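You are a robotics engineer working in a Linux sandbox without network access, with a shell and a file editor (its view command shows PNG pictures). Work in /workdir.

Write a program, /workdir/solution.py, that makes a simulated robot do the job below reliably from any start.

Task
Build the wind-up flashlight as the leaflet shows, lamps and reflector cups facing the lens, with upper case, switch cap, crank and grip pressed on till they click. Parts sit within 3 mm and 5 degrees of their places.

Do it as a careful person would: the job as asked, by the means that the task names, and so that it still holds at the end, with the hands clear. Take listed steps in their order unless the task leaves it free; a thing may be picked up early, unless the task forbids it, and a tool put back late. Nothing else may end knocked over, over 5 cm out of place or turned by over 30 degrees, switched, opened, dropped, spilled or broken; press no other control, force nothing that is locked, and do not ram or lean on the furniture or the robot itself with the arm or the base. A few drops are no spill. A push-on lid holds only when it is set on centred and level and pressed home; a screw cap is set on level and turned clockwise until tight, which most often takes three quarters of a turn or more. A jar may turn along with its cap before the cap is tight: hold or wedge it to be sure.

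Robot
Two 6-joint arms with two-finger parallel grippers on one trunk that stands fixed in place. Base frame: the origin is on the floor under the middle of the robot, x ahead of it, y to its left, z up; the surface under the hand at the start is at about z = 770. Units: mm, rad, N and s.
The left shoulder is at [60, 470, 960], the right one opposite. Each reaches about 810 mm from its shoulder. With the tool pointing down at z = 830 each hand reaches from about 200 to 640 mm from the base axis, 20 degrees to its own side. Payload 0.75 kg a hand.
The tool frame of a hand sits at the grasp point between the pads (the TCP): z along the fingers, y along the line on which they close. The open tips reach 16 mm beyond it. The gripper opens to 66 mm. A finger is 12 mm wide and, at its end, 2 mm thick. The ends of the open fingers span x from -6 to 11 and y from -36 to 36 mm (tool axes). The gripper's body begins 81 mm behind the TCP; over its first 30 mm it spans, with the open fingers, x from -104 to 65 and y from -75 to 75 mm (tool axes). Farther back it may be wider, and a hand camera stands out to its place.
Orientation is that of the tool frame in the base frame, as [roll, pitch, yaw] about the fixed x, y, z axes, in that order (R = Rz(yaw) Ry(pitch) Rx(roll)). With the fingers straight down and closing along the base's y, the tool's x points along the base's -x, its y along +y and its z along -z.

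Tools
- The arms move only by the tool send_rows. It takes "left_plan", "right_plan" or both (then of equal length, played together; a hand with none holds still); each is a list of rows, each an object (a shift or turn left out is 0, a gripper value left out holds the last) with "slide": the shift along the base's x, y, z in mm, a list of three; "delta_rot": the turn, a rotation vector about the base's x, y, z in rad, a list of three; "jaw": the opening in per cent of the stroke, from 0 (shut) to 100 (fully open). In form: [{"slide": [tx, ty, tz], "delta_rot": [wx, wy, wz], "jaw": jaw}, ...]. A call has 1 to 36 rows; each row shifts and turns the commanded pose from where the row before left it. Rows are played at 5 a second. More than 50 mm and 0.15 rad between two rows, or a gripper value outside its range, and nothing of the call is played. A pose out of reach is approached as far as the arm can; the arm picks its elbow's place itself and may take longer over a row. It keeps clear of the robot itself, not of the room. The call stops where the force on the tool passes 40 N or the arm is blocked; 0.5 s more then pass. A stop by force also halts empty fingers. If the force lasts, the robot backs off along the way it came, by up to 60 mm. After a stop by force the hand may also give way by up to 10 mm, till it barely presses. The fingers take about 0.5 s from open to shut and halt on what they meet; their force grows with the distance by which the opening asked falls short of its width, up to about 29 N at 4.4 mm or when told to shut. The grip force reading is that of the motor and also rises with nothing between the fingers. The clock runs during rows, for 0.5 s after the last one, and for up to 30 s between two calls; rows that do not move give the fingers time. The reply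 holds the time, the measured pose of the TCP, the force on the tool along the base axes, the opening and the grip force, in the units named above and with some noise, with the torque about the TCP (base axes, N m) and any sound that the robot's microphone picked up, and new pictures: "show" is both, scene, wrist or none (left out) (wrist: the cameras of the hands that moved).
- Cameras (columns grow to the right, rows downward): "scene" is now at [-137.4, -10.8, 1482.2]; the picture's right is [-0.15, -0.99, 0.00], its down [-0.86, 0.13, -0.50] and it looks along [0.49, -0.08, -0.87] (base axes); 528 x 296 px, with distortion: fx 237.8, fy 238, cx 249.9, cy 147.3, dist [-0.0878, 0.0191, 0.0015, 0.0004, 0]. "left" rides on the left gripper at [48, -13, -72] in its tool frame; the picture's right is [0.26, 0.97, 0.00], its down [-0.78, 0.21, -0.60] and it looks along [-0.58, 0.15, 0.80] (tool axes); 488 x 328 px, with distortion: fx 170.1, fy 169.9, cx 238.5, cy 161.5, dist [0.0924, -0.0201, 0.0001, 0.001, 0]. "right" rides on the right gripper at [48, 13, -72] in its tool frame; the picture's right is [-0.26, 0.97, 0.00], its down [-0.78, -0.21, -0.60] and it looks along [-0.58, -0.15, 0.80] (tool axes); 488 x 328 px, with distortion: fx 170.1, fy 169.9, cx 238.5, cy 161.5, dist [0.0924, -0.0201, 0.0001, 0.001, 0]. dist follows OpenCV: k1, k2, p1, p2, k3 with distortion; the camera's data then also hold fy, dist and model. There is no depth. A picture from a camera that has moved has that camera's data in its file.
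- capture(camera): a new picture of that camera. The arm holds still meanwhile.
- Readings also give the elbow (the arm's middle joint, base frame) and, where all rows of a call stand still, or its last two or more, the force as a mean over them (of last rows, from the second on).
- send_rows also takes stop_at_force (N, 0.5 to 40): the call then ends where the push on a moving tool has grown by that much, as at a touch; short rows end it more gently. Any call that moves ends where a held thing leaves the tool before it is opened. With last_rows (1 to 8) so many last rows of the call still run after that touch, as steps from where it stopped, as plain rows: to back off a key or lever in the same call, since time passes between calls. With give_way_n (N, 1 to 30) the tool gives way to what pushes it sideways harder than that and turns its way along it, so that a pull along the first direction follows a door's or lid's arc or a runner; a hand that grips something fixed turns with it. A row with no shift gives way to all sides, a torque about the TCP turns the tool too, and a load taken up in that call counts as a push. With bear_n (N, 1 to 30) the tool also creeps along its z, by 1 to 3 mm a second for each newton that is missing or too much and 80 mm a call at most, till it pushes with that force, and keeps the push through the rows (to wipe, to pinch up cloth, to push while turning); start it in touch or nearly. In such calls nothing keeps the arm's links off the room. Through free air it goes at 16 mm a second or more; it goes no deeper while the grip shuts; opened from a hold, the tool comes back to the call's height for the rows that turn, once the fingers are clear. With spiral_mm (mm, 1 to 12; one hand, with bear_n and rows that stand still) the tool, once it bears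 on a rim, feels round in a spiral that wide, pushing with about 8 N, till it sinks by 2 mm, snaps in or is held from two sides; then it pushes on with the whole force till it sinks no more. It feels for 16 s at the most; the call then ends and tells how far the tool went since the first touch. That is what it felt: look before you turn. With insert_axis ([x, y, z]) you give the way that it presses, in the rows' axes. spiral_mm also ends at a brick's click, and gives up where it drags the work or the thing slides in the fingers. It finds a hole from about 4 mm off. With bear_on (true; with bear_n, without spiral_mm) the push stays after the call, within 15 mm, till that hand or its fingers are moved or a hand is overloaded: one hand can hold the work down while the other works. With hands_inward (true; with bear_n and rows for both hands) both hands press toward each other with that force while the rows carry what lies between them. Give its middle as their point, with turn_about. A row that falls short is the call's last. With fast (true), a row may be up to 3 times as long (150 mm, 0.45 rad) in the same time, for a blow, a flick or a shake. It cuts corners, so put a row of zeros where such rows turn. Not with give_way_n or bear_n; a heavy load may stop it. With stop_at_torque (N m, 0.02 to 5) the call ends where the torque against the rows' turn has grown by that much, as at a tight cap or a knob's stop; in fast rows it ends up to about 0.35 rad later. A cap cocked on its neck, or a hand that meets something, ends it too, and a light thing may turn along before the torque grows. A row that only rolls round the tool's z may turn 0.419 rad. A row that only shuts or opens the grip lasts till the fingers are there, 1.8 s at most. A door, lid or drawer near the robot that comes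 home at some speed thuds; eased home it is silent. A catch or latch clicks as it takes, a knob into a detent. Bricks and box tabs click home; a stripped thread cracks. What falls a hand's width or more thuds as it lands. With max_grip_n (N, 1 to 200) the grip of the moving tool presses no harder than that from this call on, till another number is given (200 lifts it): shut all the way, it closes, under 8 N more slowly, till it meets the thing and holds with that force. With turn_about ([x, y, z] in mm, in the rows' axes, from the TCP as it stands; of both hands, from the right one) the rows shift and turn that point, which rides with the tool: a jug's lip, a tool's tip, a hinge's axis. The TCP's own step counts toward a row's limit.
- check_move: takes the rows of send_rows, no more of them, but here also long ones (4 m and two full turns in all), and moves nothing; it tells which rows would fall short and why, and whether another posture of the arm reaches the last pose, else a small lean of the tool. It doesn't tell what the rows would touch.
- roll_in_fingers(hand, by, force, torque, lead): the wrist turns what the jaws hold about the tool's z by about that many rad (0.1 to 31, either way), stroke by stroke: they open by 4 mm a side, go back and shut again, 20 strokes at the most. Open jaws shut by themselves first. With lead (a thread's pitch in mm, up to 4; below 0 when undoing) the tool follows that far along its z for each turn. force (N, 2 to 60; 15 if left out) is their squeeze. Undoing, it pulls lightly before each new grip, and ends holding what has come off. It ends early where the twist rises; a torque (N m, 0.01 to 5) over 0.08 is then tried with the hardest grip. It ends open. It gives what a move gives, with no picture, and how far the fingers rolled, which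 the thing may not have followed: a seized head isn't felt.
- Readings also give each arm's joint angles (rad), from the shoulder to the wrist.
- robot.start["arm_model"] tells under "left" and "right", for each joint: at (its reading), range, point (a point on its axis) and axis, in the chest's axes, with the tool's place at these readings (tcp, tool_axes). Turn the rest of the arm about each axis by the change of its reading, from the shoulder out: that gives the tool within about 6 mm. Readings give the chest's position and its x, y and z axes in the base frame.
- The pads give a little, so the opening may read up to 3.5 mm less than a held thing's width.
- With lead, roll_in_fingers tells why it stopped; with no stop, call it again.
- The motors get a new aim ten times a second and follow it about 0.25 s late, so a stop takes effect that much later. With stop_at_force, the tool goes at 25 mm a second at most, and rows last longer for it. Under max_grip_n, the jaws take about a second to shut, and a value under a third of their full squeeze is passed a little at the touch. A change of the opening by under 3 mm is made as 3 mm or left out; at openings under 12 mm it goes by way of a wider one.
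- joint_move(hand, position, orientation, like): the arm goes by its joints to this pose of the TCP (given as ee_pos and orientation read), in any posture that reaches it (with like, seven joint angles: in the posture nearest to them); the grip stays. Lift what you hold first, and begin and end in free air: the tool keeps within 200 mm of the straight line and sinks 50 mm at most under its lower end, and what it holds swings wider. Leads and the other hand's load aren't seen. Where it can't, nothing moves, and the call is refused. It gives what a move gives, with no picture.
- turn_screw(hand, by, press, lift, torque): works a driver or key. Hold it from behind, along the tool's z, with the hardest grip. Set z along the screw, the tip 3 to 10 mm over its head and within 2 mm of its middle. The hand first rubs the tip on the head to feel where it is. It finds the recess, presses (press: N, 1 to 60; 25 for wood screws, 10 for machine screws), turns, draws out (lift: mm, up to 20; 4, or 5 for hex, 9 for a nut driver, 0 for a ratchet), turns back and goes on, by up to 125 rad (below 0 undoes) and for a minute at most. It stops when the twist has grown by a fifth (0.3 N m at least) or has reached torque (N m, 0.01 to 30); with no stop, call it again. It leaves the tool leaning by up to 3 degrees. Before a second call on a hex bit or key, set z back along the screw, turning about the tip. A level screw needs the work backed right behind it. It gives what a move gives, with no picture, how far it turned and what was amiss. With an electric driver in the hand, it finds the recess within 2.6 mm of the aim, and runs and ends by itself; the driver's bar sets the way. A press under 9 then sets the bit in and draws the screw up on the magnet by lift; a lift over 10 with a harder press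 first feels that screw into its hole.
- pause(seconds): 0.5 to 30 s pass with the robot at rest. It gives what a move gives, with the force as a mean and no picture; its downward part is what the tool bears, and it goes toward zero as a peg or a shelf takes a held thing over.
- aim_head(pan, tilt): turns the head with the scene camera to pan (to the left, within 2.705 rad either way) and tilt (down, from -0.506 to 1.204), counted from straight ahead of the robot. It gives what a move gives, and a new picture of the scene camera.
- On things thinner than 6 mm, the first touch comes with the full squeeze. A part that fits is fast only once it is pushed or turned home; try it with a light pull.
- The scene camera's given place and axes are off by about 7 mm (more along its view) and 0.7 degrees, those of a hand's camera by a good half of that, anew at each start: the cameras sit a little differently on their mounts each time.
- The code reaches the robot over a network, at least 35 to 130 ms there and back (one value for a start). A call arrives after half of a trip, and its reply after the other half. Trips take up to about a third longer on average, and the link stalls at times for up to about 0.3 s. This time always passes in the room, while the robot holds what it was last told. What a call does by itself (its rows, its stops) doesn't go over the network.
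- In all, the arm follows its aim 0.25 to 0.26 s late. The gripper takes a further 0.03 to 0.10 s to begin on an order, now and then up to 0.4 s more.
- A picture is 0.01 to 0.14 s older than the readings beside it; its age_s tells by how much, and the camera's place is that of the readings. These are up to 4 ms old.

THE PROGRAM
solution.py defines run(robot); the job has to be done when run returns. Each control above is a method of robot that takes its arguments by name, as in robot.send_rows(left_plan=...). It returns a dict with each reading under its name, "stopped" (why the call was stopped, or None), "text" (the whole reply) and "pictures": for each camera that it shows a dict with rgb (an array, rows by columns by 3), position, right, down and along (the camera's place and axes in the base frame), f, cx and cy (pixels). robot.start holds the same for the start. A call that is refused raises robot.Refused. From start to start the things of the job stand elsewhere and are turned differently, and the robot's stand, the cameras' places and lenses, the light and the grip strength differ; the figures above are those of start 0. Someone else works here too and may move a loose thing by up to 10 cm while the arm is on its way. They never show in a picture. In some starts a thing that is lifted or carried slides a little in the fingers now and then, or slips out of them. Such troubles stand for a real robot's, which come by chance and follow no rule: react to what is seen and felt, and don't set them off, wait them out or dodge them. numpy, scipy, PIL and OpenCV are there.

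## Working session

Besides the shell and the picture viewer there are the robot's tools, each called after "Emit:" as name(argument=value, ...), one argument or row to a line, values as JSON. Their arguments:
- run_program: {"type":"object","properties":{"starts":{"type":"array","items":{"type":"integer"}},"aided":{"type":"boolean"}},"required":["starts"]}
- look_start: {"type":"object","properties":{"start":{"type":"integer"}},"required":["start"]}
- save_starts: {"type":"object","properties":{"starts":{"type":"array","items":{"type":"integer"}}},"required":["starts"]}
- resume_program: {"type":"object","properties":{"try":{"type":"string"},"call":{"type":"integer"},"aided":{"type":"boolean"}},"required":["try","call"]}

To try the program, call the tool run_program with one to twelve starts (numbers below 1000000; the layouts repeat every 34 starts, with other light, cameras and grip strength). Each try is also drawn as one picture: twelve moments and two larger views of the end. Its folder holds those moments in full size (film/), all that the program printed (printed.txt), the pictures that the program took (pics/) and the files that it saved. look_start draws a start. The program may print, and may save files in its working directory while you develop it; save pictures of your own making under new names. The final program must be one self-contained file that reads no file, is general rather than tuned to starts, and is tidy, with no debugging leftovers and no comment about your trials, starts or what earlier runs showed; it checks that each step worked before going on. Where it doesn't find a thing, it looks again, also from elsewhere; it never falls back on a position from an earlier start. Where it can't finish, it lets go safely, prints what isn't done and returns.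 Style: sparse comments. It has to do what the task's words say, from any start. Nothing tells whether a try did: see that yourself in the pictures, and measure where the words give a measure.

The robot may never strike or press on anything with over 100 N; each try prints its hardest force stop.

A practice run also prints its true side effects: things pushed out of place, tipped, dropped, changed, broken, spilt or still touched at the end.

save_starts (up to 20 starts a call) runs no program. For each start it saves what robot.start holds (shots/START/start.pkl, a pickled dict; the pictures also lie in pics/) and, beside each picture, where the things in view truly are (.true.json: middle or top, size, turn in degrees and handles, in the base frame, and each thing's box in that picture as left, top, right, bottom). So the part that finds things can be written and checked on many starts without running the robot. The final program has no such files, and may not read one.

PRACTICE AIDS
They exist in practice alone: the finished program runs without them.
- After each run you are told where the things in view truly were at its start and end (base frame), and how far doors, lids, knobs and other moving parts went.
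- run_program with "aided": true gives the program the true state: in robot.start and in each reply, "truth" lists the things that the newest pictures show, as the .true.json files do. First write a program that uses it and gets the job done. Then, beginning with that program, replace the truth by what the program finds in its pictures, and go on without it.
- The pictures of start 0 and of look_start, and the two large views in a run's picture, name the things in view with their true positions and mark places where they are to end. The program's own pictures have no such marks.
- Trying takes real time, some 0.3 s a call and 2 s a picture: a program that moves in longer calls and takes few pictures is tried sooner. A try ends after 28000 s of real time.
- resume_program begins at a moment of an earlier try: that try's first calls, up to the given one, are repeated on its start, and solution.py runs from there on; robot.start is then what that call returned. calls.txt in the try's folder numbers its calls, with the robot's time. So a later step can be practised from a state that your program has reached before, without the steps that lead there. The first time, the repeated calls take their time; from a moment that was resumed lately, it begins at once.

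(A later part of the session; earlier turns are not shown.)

View /workdir/runs/052_start244/film.png

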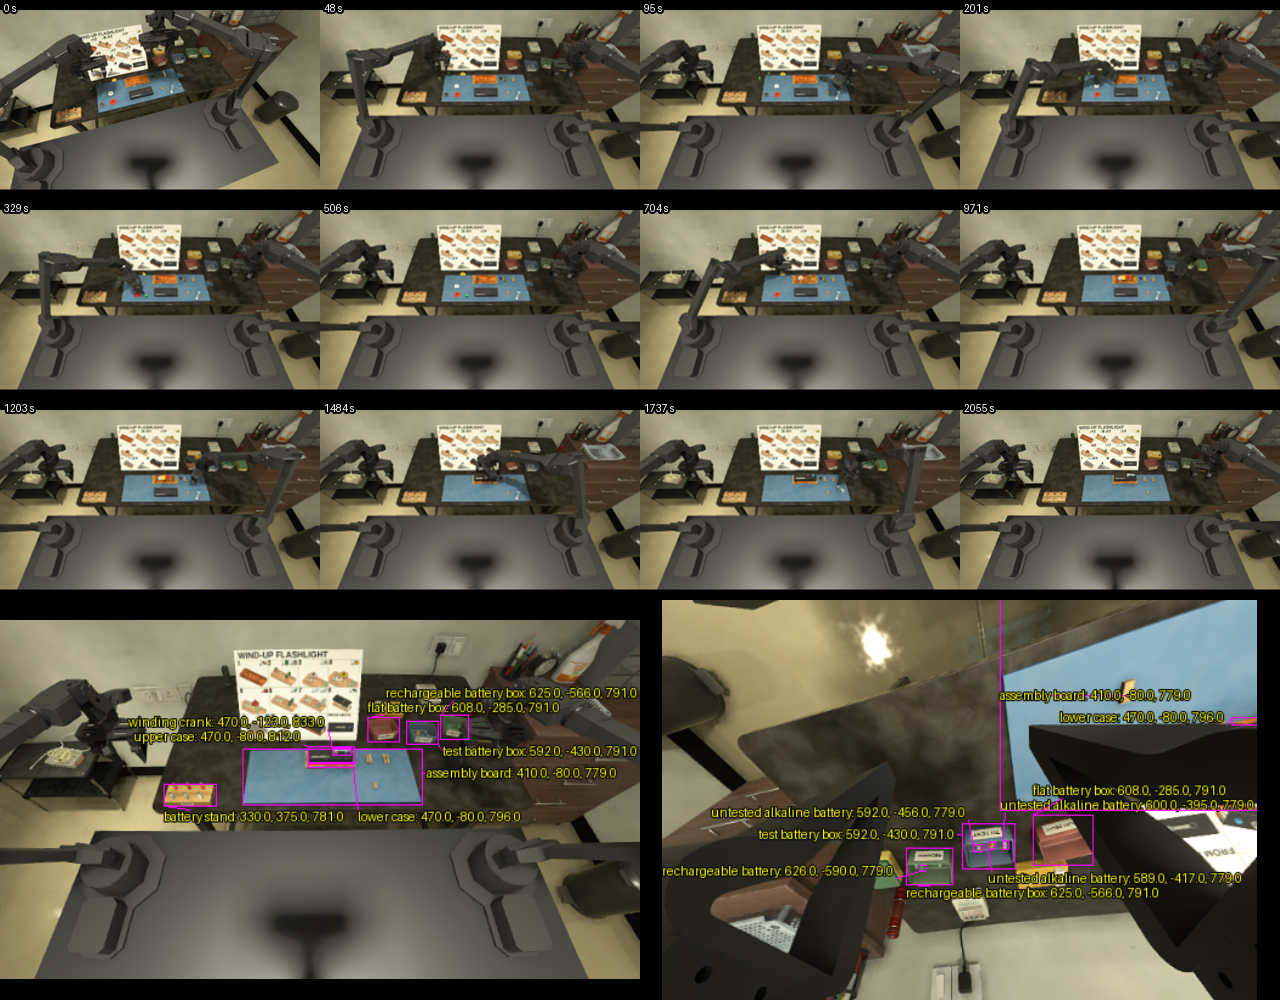

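```bash
cd /workdir && sed -n 1,16p solution.py; sed -n 1904,2346p solution.py
```

```text
"""Builds the wind-up flashlight: it finds the parts by fitting solid models to the hand cameras' pictures,
plans grasps and regrasps, sets each part in by sight and touch, and looks whether it sits before going on."""
from contextlib import suppress
from copy import copy, deepcopy
from itertools import islice

import cv2
import numpy as np
from numpy.linalg import inv
from scipy.linalg import block_diag
from scipy.spatial.transform import Rotation

DEG = np.pi / 180
EX, EY, EZ = np.eye(3)


# ---------------------------------------------------------------- handling the parts

class Builder(Workshop):
    """held: the part in the active hand, its pose there and the width by which it is held;
    reviewed: nothing has touched the inner parts since they were seen in their seats."""
    held, reviewed = None, False

    def hover(self, arm, T, tolerance=0.9):
        """Goes straight to a pose and sees to it that the tool is turned as asked."""
        arm.line(T)
        for _ in range(3):
            if norm(gap(T, arm.pose)[3:]) > tolerance * DEG:
                arm.line(T)

    def holds(self, arm):
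        return max(0.7, self.held[2] - 4.5) < arm.width < self.held[2] + 2.2

    def check_hold(self, arm):
        if not self.holds(arm):
            raise Trouble(f'the {self.held[0].name} is not in the fingers as it should be')

    def grasp(self, arm, part, G, width, graze=0):
        """Brings the fingers round a part by sight and shuts them."""
        kind, play = part.kind, TIGHT_PLAY if graze else PICK_PLAY
        overlap = np.clip(apply(part.pose, kind.shape.points)[:, 2].max() - apply(part.pose @ G, PAD)[2], 4, 12)
        self.use(arm)
        self.go(arm, shift(z=overlap + 26) @ part.pose @ G, np.clip(width + play, 4 + play, 66), self.terrain())
        for mm in 0.8, 0.4:
            fit = self.fit(part, [self.look(arm)], [mm, mm, 0.3], [1, 1, 0.5 + mm])
            if fit.count > 25 and fit.support < 0.35 * kind.plain:
                raise Trouble(f'the {part.name} is no longer there')
            part.pose = fit.T
            if mm > 0.5:
                self.hover(arm, shift(z=overlap + 9) @ part.pose @ G)
        goal = apply(part.pose @ G, PAD)
        arm.settle(PAD, goal + EZ * (overlap + 2), 0.8, 4)
        to_ground = np.ptp(apply(part.pose, kind.shape.points)[:, 2]) < 6
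        if arm.lower(PAD, goal, -2.5 if to_ground else 0.8) > 2.5 + 0.6 * graze:
            raise Trouble('the fingers are blocked')
        arm.ease()
        arm.settle(PAD, np.r_[goal[:2], apply(arm.pose, PAD)[2]] if to_ground else goal, 0.5, 3)
        miss = gap(inv(arm.pose) @ part.pose @ G @ shift(*PAD), shift(*PAD))
        arm.grip(0)
        self.held = part, nudge(shift(*PAD), miss * [1, 0, 1, 0, 1, 0]) @ shift(*-PAD) @ inv(G), width
        self.check_hold(arm)

    def convey(self, arm, T):
        part, H, _ = self.held
        self.go(arm, T, None, self.terrain(), apply(H, part.kind.shape.points[::5]))

    def hand_view(self, arm):
        part, H, _ = self.held
        view = self.look(arm, [(part.kind.shape, H)])
        view.bodies.pop()
        view.pose = arm.pose @ arm.mount
        return view

    def fit_held(self, arm, view, H, wide=False):
        """A fit of the held part near the pose H in the hand, and its weight as evidence."""
        part, tool = self.held[0], arm.pose
        mm, degrees, tries = ([3, 0.4, 3], [1.5, 10, 3], 16) if wide else ([0.5, 0.25, 0.4], [0.7, 1.7, 0.7], 1)
        info = about(spread(mm, degrees, tool[:3, :3]), tool[:3, :3] @ (PAD - H[:3, 3]))
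        fit = hunt([view], part.kind.shape, tool @ H, info, self.scenery(part), tries)
        return inv(tool) @ fit.T, (fit.support - 0.02 * wide) * fit.count ** 0.6

    def confirms(self, arm, H, rival):
        """Whether the held part also seems to sit at H rather than at a rival pose against another background."""
        start = arm.pose
        places = np.array([shift(x, y, 25) @ start for x, y in ((0, -50), (-45, -25), (45, -25), (-50, 0), (50, 0), (0, 0))])
        self.convey(arm, places[(strain(arm, places) + 0.5 * np.arange(len(places))).argmin()])
        view = self.hand_view(arm)
        weights = [self.fit_held(arm, view, S)[1] for S in (H, rival)]
        self.convey(arm, shift(z=14) @ start)
        self.hover(arm, start, 0.7)
        return weights[0] > 1.25 * weights[1]

    def in_hand(self, arm, host=False):
        """Looks how the part sits in the fingers, and with host where its seat is; returns how far it has slid."""
        part, H, width = self.held

        def distance(S):
            return np.abs(apply(S, part.kind.shape.points) - apply(H, part.kind.shape.points)).max()

        self.check_hold(arm)
        view = self.hand_view(arm)
        (now, weight), (slid, slid_weight) = (self.fit_held(arm, view, H, wide) for wide in (False, True))
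        if slid_weight > 1.55 * weight and (distance(slid) < 2.5 or self.confirms(arm, slid, now)):
            now = slid
        self.held = part, now, width
        if host:
            view.bodies.append((part.kind.shape, inv(arm.mount) @ now))
            self.refit_host(part, [view])
        return distance(now)

    def carry(self, arm, T, options, offset, play, host=False):
        """Brings the held part to an offset from the pose T, or from a better one of options if it slides in the fingers."""
        part, H, width = self.held
        near, far = shift(*offset), shift(*offset + 14 * EZ)
        self.convey(arm, far @ T @ inv(H))
        for looks in range(5):
            before = part.seat if host else I4
            slid = self.in_hand(arm, host)
            H, moved = self.held[1], (part.seat if host else I4) @ inv(before)
            T, options = moved @ T, [(moved @ S, cost) for S, cost in options]
            if slid < 1.5 and looks:
                return T
            if slid > 2:
                T = best_place(arm, part.kind, H, options, self.terrain(), width + play)
                if T is None:
                    break
                if norm(gap(T @ inv(H), arm.pose)[3:]) > 12 * DEG:
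                    self.convey(arm, far @ T @ inv(H))
            self.hover(arm, near @ T @ inv(H), 0.7)
        raise Trouble(f'the {part.name} has slid in the fingers')

    def let_go(self, arm, play):
        part, H, width = self.held
        if arm.width > 0.7:
            part.pose = arm.pose @ H
        arm.ease()
        arm.grip(min(max(width, arm.width) + play + 0.5, 66))
        self.held = None
        self.loosen(1.0)
        arm.rise(18)

    def put_down(self, arm, T):
        T = self.carry(arm, T, [(shift(z=z) @ T, z) for z in (0, 2, 4)], 10 * EZ, PICK_PLAY)
        arm.lower(PAD, apply(T @ inv(self.held[1]), PAD), -0.3)
        self.held[0].felt = True
        self.let_go(arm, PICK_PLAY)

    def hook_over(self, arm, point, goal, depth):
        """Lowers the upper case tilted, so that its low wall shoves the loose plates clear of the other; whether it is in."""
        level = arm.pose

        def tilted(side, y, z):
            R = rot(EX * side * 9 * DEG) @ level[:3, :3]
            return frame(R, goal + (0, side * y, z) - R @ point)

        sides = np.array([1, -1, 0])
        costs = strain(arm, np.array([tilted(side, 0, 12) for side in sides])) + [2, 2, 0] * self.random.random(3) + [0, 0, 12]
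        side = sides[costs.argmin()]
        self.hover(arm, tilted(side, -3.5, 26))
        arm.settle(point, goal + (0, -3.5 * side, 21), 0.5)
        arm.lower(point, goal - 3.5 * side * EY, 16)
        for y in side * np.array([2.3, 2.8, 1.5]):
            arm.ease()
            arm.settle(point, goal + (0, y, 16.2), 0.6, 4)
            if arm.lower(point, goal + y * EY, 8.5) < 9.2:
                break
        else:
            return False
        arm.line(tilted(0, 0, 7.5))
        arm.settle(point, goal + 6.5 * EZ, 0.6, 3)
        return arm.lower(point, goal, depth) < 5

    def descend(self, arm, point, goal, depth):
        """Lowers a point of the held part to a depth over its seat, feeling for the way in; whether it is in."""
        kind, snaps = self.held[0].kind, arm.snaps
        caught = max(min(kind.entry - 2 - kind.give, 0.62 * kind.entry), depth + 1)
        if kind.aside.any():
            arm.settle(point, goal + 0.7 * kind.aside + EZ * (kind.entry + 1.5), 1.0, 3)
        arm.settle(point, goal + EZ * (kind.entry + 1.8), 0.35)
        heights = [np.inf, arm.lower(point, goal, depth - 0.7 * kind.give, kind.entry - 1.5 - kind.give)]
        while caught < heights[-1] < heights[-2] - 1.5 and arm.snaps == snaps:
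            arm.feel_round(3.5)
            heights.append(apply(arm.pose, point)[2] - goal[2])
        return heights[-1] <= caught and abs(apply(arm.pose, point)[0] - goal[0]) < 4.5 or arm.snaps > snaps

    def insert(self, arm, T):
        """Sets the held part into its seat and pushes it home."""
        part, snaps = self.held[0], arm.snaps
        kind, self.reviewed = part.kind, False

        def rise():
            return apply(T, kind.middle)[2] - apply(part.seat, kind.middle)[2]

        def mark(X):
            """The point of the tool that is to meet the seat's point X, and that place."""
            point = apply(self.held[1] @ inv(T) @ shift(z=rise()) @ part.seat, X)
            return point, apply(part.seat, X + EZ * kind.entry) - EZ * kind.entry

        for _ in range(2 if kind is UPPER_CASE else 3):
            T = self.carry(arm, T, seats(part), kind.aside + EZ * (kind.entry + 9 - rise()), SEAT_PLAY, True)
            point, goal = mark(kind.nose)
            engaged = (self.hook_over if kind is UPPER_CASE else self.descend)(arm, point, goal, rise())
            self.check_hold(arm)
            if engaged:
                break
            arm.ease()
            self.loosen(1.0)
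            arm.rise(max(goal[2] + kind.entry + 8 - apply(arm.pose, point)[2], 6))
        else:
            part.odds -= 1.2 * kind.spins
            raise Trouble(f'the {part.name} does not find its seat')
        point, goal = mark(np.zeros(3))
        if arm.snaps == snaps and apply(arm.pose, point)[2] - goal[2] > rise() + 1.5 + kind.clicks:
            arm.lower(point, goal, rise(), np.inf, 8)
        if kind.clicks:
            part.snapped = arm.snaps > snaps or arm.push(point, 31, goal[2] - 2.5 - 2 * kind.give)
        part.felt = self.holds(arm) and norm(apply(arm.pose, point) - goal - EZ * rise()) < 9
        self.let_go(arm, SEAT_PLAY)
        part.pose = shift(z=-rise()) @ T

    def press(self, part):
        """Presses a part home with the shut fingertips; whether there was room to."""
        kind, terrain = part.kind, self.terrain()
        top = apply(part.pose, kind.top) if kind.clicks else part.centre + kind.top - kind.middle
        poses = LOOKOUTS.copy()
        poses[:, :3, 3] = top + EZ * 3 - poses[:, :3, :3] @ PAD
        choices = [cheapest(poses, strain(arm, poses) + (arm is not self.active), lambda T: terrain.crowding(T, 0))
                   for arm in self.arms]
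        arm, (T, _) = min(zip(self.arms, choices), key=lambda choice: choice[1][1])
        if T is None:
            return False
        self.use(arm)
        self.go(arm, shift(z=22) @ T, 0, terrain)
        self.look(arm)
        self.hover(arm, shift(z=8) @ T)
        self.look(arm)
        tips = PAD + np.array([[-4.85, 0, 0], [4.85, 0, 0]])
        lowness = np.exp(-(tips - PAD) @ T[2, :3] / 0.7)
        point, snaps = lowness @ tips / lowness.sum(), arm.snaps
        depth = -max(part.misplacement()[1], 0) - 3 - kind.give
        arm.settle(point, top + EZ * 3)
        height = arm.lower(point, top, depth, 0, 7)
        if kind.clicks and not part.snapped:
            part.snapped = arm.snaps > snaps or height > depth + 0.4 and arm.push(point, 33, top[2] + depth - 2)
        arm.ease()
        self.loosen(1.0)
        arm.rise(15)
        return True

    def drags_case(self, arm, height):
        """Whether the case has come along with the held part, which was lifted by a height."""
        (part, H, _), case = self.held, self.case
        view = arm.view(*arm.shot())
        view.bodies.append((part.kind.shape, inv(arm.mount) @ H))

        def fit_at(S, degrees):
            others = [(FIXTURES, I4)] + [(shape, S @ T) for shape, T in self.bodies(part, case)]
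            return hunt([view], case.kind.shape, S @ case.pose, spread(0.8, degrees), others, 4)

        stayed, lifted = fit_at(I4, 0.5), fit_at(shift(z=height), 2)
        return lifted.count > 40 and lifted.support > max(1.3 * stayed.support, 0.5 * case.kind.plain)

    def move(self, part, goals):
        """Makes one move of a part toward one of goals; None stands for its seat."""
        for graze in 0, 0.5, 2, 4:
            move = plan(self.arms, part, goals or seats(part), self.terrain(part), graze)
            if move is not None:
                break
        else:
            return False
        k, grasp, part.pose, T, last = move
        arm, width, to_seat = self.arms[k], part.kind.widths[grasp], last and not goals
        if not to_seat and len(self.strays) < 4 and not self.is_free(part.kind, T):
            return True
        part.dislike[k, grasp] += 1.0
        part.dislike[k, part.kind.widths == width] += 0.7
        self.grasp(arm, part, part.kind.grasps[grasp], width, graze)
        start, part.felt = apply(arm.pose, PAD), False
        arm.rise(max(part.kind.entry + 5, 12) if part.is_on_case() else 12)
        if not self.holds(arm):
            if arm.width > 0.7:
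                arm.lower(PAD, start, 2)
            raise Trouble(f'the {part.name} has slipped')
        if part.is_on_case() and self.drags_case(arm, apply(arm.pose, PAD)[2] - start[2]):
            part.dislike[:, part.kind.widths == width] += 2
            arm.lower(PAD, start, 0)
            raise Trouble(f'the {part.name} is stuck in the case')
        part.pose = None
        if to_seat:
            self.insert(arm, T)
        else:
            self.put_down(arm, T)
        return True

    def put_aside(self, part):
        part.built = False
        self.seek(part)
        return self.move(part, resting_places(part.kind, self.terrain()))

    def make_room(self, part):
        """Takes away the loose part that lies nearest to one that cannot be reached."""
        self.strays = []
        near = [p for p in self.parts if not p.built and p is not part and p.pose is not None
                and norm(p.centre - part.centre) < p.kind.radius + part.kind.radius + 45]
        if not any(map(self.put_aside, sorted(near, key=lambda p: norm(p.centre - part.centre) - p.kind.radius)[:2])):
            raise Trouble(f'the {part.name} cannot be grasped')

    def advance(self, part):
        """One move toward a part's seat, or a step that has to come before that."""
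        top, closing = self.topmost(part), part.kind is UPPER_CASE
        if part.is_on_case() and not part.kind.clicks:
            self.level_case()
        if top is not part or closing and part.is_on_case():
            if not self.put_aside(top):
                raise Trouble(f'the {top.name} cannot be taken off')
        elif closing and not self.reviewed:
            self.review()
        elif not self.move(part, None):
            self.make_room(part)

    def free_hand(self):
        """After a mishap: lifts the hand clear and puts down what it still holds."""
        arm = self.active
        near = self.terrain().clearance(arm.pose[None], finger_points(arm.width))[0] < 3
        if self.held is None:
            if near or arm.force > arm.TOUCH:
                arm.ease()
                arm.rise(25)
            return
        part, H, width = self.held
        arm.grip(0)
        if part.pose is not None or arm.width < 0.7 or near and not self.holds(arm):
            pose, under = part.pose, apply(arm.pose, PAD) * [1, 1, 0]
            self.let_go(arm, SEAT_PLAY if part.is_on_case() else PICK_PLAY)
            part.pose = set_down(part.kind, np.eye(3), under) if pose is None else pose
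            return
        arm.ease()
        arm.rise(12)
        terrain, R = self.terrain(), (arm.pose @ H)[:3, :3]
        hanging = [(shift(z=z) @ set_down(part.kind, R, spot), 6 + z / 2)
                   for spot in terrain.free_spots(20) for z in (0, 4, 10, 18)]
        T = best_place(arm, part.kind, H, resting_places(part.kind, terrain) + hanging, terrain, arm.width + PICK_PLAY)
        if T is None:
            raise Trouble(f'there is no room to put the {part.name} down')
        self.convey(arm, shift(z=15) @ T @ inv(H))
        arm.lower(PAD, apply(T @ inv(H), PAD), -0.3)
        part.felt = self.holds(arm)
        self.let_go(arm, PICK_PLAY)

    def build(self, part):
        """Goes on with a part until it is seen in its seat, or has clicked."""
        part.built, pressed, self.strays = False, False, []
        for _ in range(28 if part.kind is UPPER_CASE else 16):
            try:
                self.free_hand()
                if part.snapped:
                    self.track(part, self.close_views(part.centre))
                else:
                    self.seek(part)
                part.built = part.snapped if part.kind.clicks else part.sits()
                if part.built:
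                    return
                pressed = not pressed and part.is_engaged() and self.press(part)
                if not pressed:
                    self.advance(part)
            except Trouble as trouble:
                print(f'{part.name}: {trouble}')
        raise Missing(f'the {part.name} does not go into its place')

    def lead(self, part, motions, riders=()):
        """Takes a part where it is and leads it through some motions, with the parts that ride along."""
        k, grasp, part.pose = plan_stroke(self.arms, part, motions, self.terrain(part))
        arm = self.arms[k]
        part.dislike[k, grasp] += 0.5
        self.grasp(arm, part, part.kind.grasps[grasp], part.kind.widths[grasp])
        holds = [inv(arm.pose) @ rider.pose for rider in riders]
        for T in motions @ arm.pose:
            arm.line(T, free=False)
            arm.step(PAD, apply(T, PAD), free=False)
            for rider, H in zip(riders, holds):
                rider.pose = arm.pose @ H
        self.let_go(arm, PICK_PLAY)

    def level_case(self):
        """Sets the lower case back if the last views show that it has ridden up on a rail of its jig."""
        case = copy(self.kit['lower case'])
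        fit = hunt(self.views, case.kind.shape, I4, spread([1.5, 3, 3], [5, 1.5, 1]), self.scenery(case), 16)
        if fit.support > 0.6 * case.kind.plain and (fit.T[2, 3] > 2.2 or angle(fit.T[:3, 2], EZ) > 4 * DEG):
            case.pose, downhill = fit.T, 1.3 * np.clip(fit.T[:2, 2] / 0.02, -1, 1)
            self.lead(case, np.array([shift(*downhill - fit.T[:2, 3], 1), shift(*downhill, 0.5) @ inv(fit.T)]))
            raise Trouble('the lower case had tipped in its jig')

    def review(self):
        """Before the case is closed: builds anew what has come out of its seat."""
        inner = self.parts[:self.parts.index(self.kit['upper case'])]
        for x in -30, 50:
            views = self.close_views(np.array([x, 0, 20.0]))
            self.level_case()
            for part in inner:
                if part.built and abs(part.centre[0] - x) < 40:
                    part.built = self.track(part, views) and part.sits(1.5)
        for part in inner:
            if not part.built:
                self.build(part)
        self.reviewed = True

    def swing_crank(self, by):
        """Takes the crank by its grip, lifts its arm level and winds it on by an angle."""
        crank = self.kit['crank']
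        level = frame(rot(EZ * heading(crank.pose)), crank.seat[:3, 3])
        path = [level @ turn(EZ * a) for a in np.linspace(0, by, 2 + int(abs(by) / 0.2))]
        self.lead(self.kit['grip'], np.array(path + [path[-1] @ turn(-3 * DEG * EY)]) @ inv(crank.pose), [crank])

    def rest_crank(self):
        """Sees to it that the crank's arm lies on the switch cap and its hub is down."""
        crank, grip = self.kit['crank'], self.kit['grip']
        for _ in range(8):
            try:
                self.free_hand()
                views = self.close_views(crank.centre)
                self.refit_host(crank, views)
                crank.pose = hunt(views, CRANK.shape, crank.pose, spread(1.5, [3, 3, 7]), self.scenery(crank, grip), 16).T
                grip.pose = grip.seat
                left = wrap(heading(self.kit['upper case'].pose) + np.pi - heading(crank.pose))
                if abs(left) > 10 * DEG:
                    self.swing_crank(np.clip(left, -0.9, 0.9))
                elif angle(crank.pose[:3, 2], EZ) < 5.3 * DEG or not self.press(crank):
                    return
            except Trouble as trouble:
                print(f'crank: {trouble}')
        raise Missing('the crank does not rest on the switch cap')

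    def work(self):
        self.find_bench()
        self.take_stock(sum((self.calibrate(arm) for arm in self.arms), []))
        for part in self.parts:
            self.build(part)
        self.rest_crank()

    def withdraw(self):
        for _ in range(2):
            with suppress(Trouble):
                self.free_hand()
        for _ in range(2):
            with suppress(Trouble):
                if self.active:
                    self.park(self.active)
                return


def run(robot):
    builder = Builder(robot)
    try:
        builder.work()
        print('The flashlight is built.')
    except (Trouble, Missing) as trouble:
        print(f'Stopped: {trouble}. Not mounted:', ', '.join(p.name for p in builder.parts if not p.built) or 'nothing')
    finally:
        builder.withdraw()
```

```bash
cd /workdir && grep -n -A22 "def swing_crank" final_045.py; grep -n -A26 "^def plan_stroke" solution.py; grep -n -A26 "^def plan_swing\|^def plan_stroke" final_045.py; grep -n -A28 "    def push" solution.py; grep -n "snaps" solution.py | head -8
```

```text
2219:    def swing_crank(self, by):
2220-        """Takes the crank by its grip, lifts its arm level and winds it on by an angle."""
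2221-        crank, grip = self.kit['crank'], self.kit['grip']
2222-        level = frame(rot(EZ * heading(crank.pose)), crank.seat[:3, 3])
2223-        path = [level @ turn(EZ * a) for a in np.linspace(0, by, 2 + int(abs(by) / 0.2))]
2224-        motions = np.array(path + [path[-1] @ turn(-3 * DEG * EY)]) @ inv(crank.pose)
2225-        k, grasp, grip.pose = plan_stroke(self.arms, grip, motions, self.terrain(grip))
2226-        arm = self.arms[k]
2227-        grip.dislike[k, grasp] += 0.5
2228-        self.grasp(arm, grip, GRIP.grasps[grasp], GRIP.widths[grasp])
2229-        start, crank_in_hand = arm.pose, inv(arm.pose) @ crank.pose
2230-        for T in motions @ start:
2231-            arm.line(T, free=False)
2232-            arm.step(PAD, apply(T, PAD), free=False)
2233-            crank.pose = arm.pose @ crank_in_hand
2234-        self.let_go(arm, PICK_PLAY)
2235-
2236-    def rest_crank(self):
2237-        """Sees to it that the crank's arm lies on the switch cap and its hub is down."""
2238-        crank, grip = self.kit['crank'], self.kit['grip']
2239-        for _ in range(8):
2240-            try:
2241-                self.free_hand()
1314:def plan_stroke(arms, part, motions, terrain):
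1315-    """An arm, a grasp and the part's pose, of all that look alike, by which it can be led through some motions."""
1316-    stop = Stop(arms, part.kind, [(part.pose, 0)], PICK_PLAY)
1317-    stop.check(terrain)
1318-    costs = stop.costs + [strain(arm, motions[:, None] @ stop.poses()).max(0) for arm in arms]
1319-    costs += (part.kind.costs + part.dislike)[:, stop.grasp]
1320-    if not np.isfinite(costs).any():
1321-        raise Trouble(f'there is no room to take the {part.name}')
1322-    k, i = np.unravel_index(costs.argmin(), costs.shape)
1323-    return k, stop.grasp[i], stop.places[stop.turn[i]]
1324-
1325-
1326-# ---------------------------------------------------------------- finding things
1327-
1328-def bench_in(picture):
1329-    """The bench's pose in the base frame from a picture of the head camera, or None."""
1330-    gains = white_balance(picture)
1331-    if gains is None:
1332-        return None
1333-    view, top = View(picture, gains), TABLE_Z + MAT_THICK
1334-    blue = cv2.morphologyEx((view.like(MAT) > 0.4).astype(np.uint8), cv2.MORPH_OPEN, np.ones((3, 3)))
1335-    count, labels, stats, _ = cv2.connectedComponentsWithStats(blue)
1336-    if count < 2:
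1337-        return None
1338-    large = 1 + np.flatnonzero(stats[1:, 4] > 0.15 * stats[1:, 4].max())
1339-    hull = cv2.convexHull(np.argwhere(np.isin(labels, large))[:, ::-1])
1340-    orange = (view.like(ORANGE) > 0.4) * cv2.fillConvexPoly(np.zeros_like(blue), hull, 1)
1314:def plan_stroke(arms, part, motions, terrain):
1315-    """An arm, a grasp and the part's pose, of all that look alike, by which it can be led through some motions."""
1316-    stop = Stop(arms, part.kind, [(part.pose, 0)], PICK_PLAY)
1317-    stop.check(terrain)
1318-    costs = stop.costs + [strain(arm, motions[:, None] @ stop.poses()).max(0) for arm in arms]
1319-    costs += (part.kind.costs + part.dislike)[:, stop.grasp]
1320-    if not np.isfinite(costs).any():
1321-        raise Trouble(f'there is no room to take the {part.name}')
1322-    k, i = np.unravel_index(costs.argmin(), costs.shape)
1323-    return k, stop.grasp[i], stop.places[stop.turn[i]]
1324-
1325-
1326-# ---------------------------------------------------------------- finding things
1327-
1328-def bench_in(picture):
1329-    """The bench's pose in the base frame from a picture of the head camera, or None."""
1330-    gains = white_balance(picture)
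1331-    if gains is None:
1332-        return None
1333-    view, top = View(picture, gains), TABLE_Z + MAT_THICK
1334-    blue = cv2.morphologyEx((view.like(MAT) > 0.4).astype(np.uint8), cv2.MORPH_OPEN, np.ones((3, 3)))
1335-    count, labels, stats, _ = cv2.connectedComponentsWithStats(blue)
1336-    if count < 2:
1337-        return None
1338-    large = 1 + np.flatnonzero(stats[1:, 4] > 0.15 * stats[1:, 4].max())
1339-    hull = cv2.convexHull(np.argwhere(np.isin(labels, large))[:, ::-1])
1340-    orange = (view.like(ORANGE) > 0.4) * cv2.fillConvexPoly(np.zeros_like(blue), hull, 1)
1016:    def push(self, point, limit, floor):
1017-        """Pushes down ever harder, up to a snap, a force or a height, and lets up again; whether it snapped."""
1018-        snaps = self.snaps
1019-        for force in np.minimum(np.arange(8, limit + 8, 3.5), limit):
1020-            self.bear(point, force)
1021-            if self.snaps > snaps or self.reply['stopped'] or apply(self.pose, point)[2] < floor:
1022-                break
1023-        for _ in range(5):
1024-            if self.force > 7:
1025-                self.bear(point, self.force / 2 + 1)
1026-        return self.snaps > snaps
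1027-
1028-    def feel_round(self, radius):
1029-        self.send(np.zeros((2, 6)), free=False, bear_n=4, spiral_mm=radius, insert_axis=[0, 0, -1])
1030-
1031-    def grip(self, width):
1032-        self.send(np.zeros((3, 6)), jaw=width, free=width > 0)
1033-
1034-    def shot(self):
1035-        self.send(np.zeros((1, 6)), show='wrist')
1036-        return self.reply['pictures'][self.name], self.q, self.width
1037-
1038-    def view(self, picture, q, width):
1039-        view = View(picture, self.gains)
1040-        view.pose = self.calibration.tool(q) @ self.mount
1041-        view.bodies = [(Shape(fingers(width), 50), inv(self.mount))]
1042-        return view
1043-
1044-    def find_fingers(self, shots):
889:        self.gains, self.snaps = np.ones(3), 0
897:        self.snaps += any(line.startswith('heard') and 'snap' in line for line in reply['text'].splitlines())
1018:        snaps = self.snaps
1021:            if self.snaps > snaps or self.reply['stopped'] or apply(self.pose, point)[2] < floor:
1026:        return self.snaps > snaps
2062:        kind, snaps = self.held[0].kind, arm.snaps
2068:        while caught < heights[-1] < heights[-2] - 1.5 and arm.snaps == snaps:
2071:        return heights[-1] <= caught and abs(apply(arm.pose, point)[0] - goal[0]) < 4.5 or arm.snaps > snaps
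```

```bash
cd /workdir; cmp solution.py final_052.py
```

```text
(no output)
```

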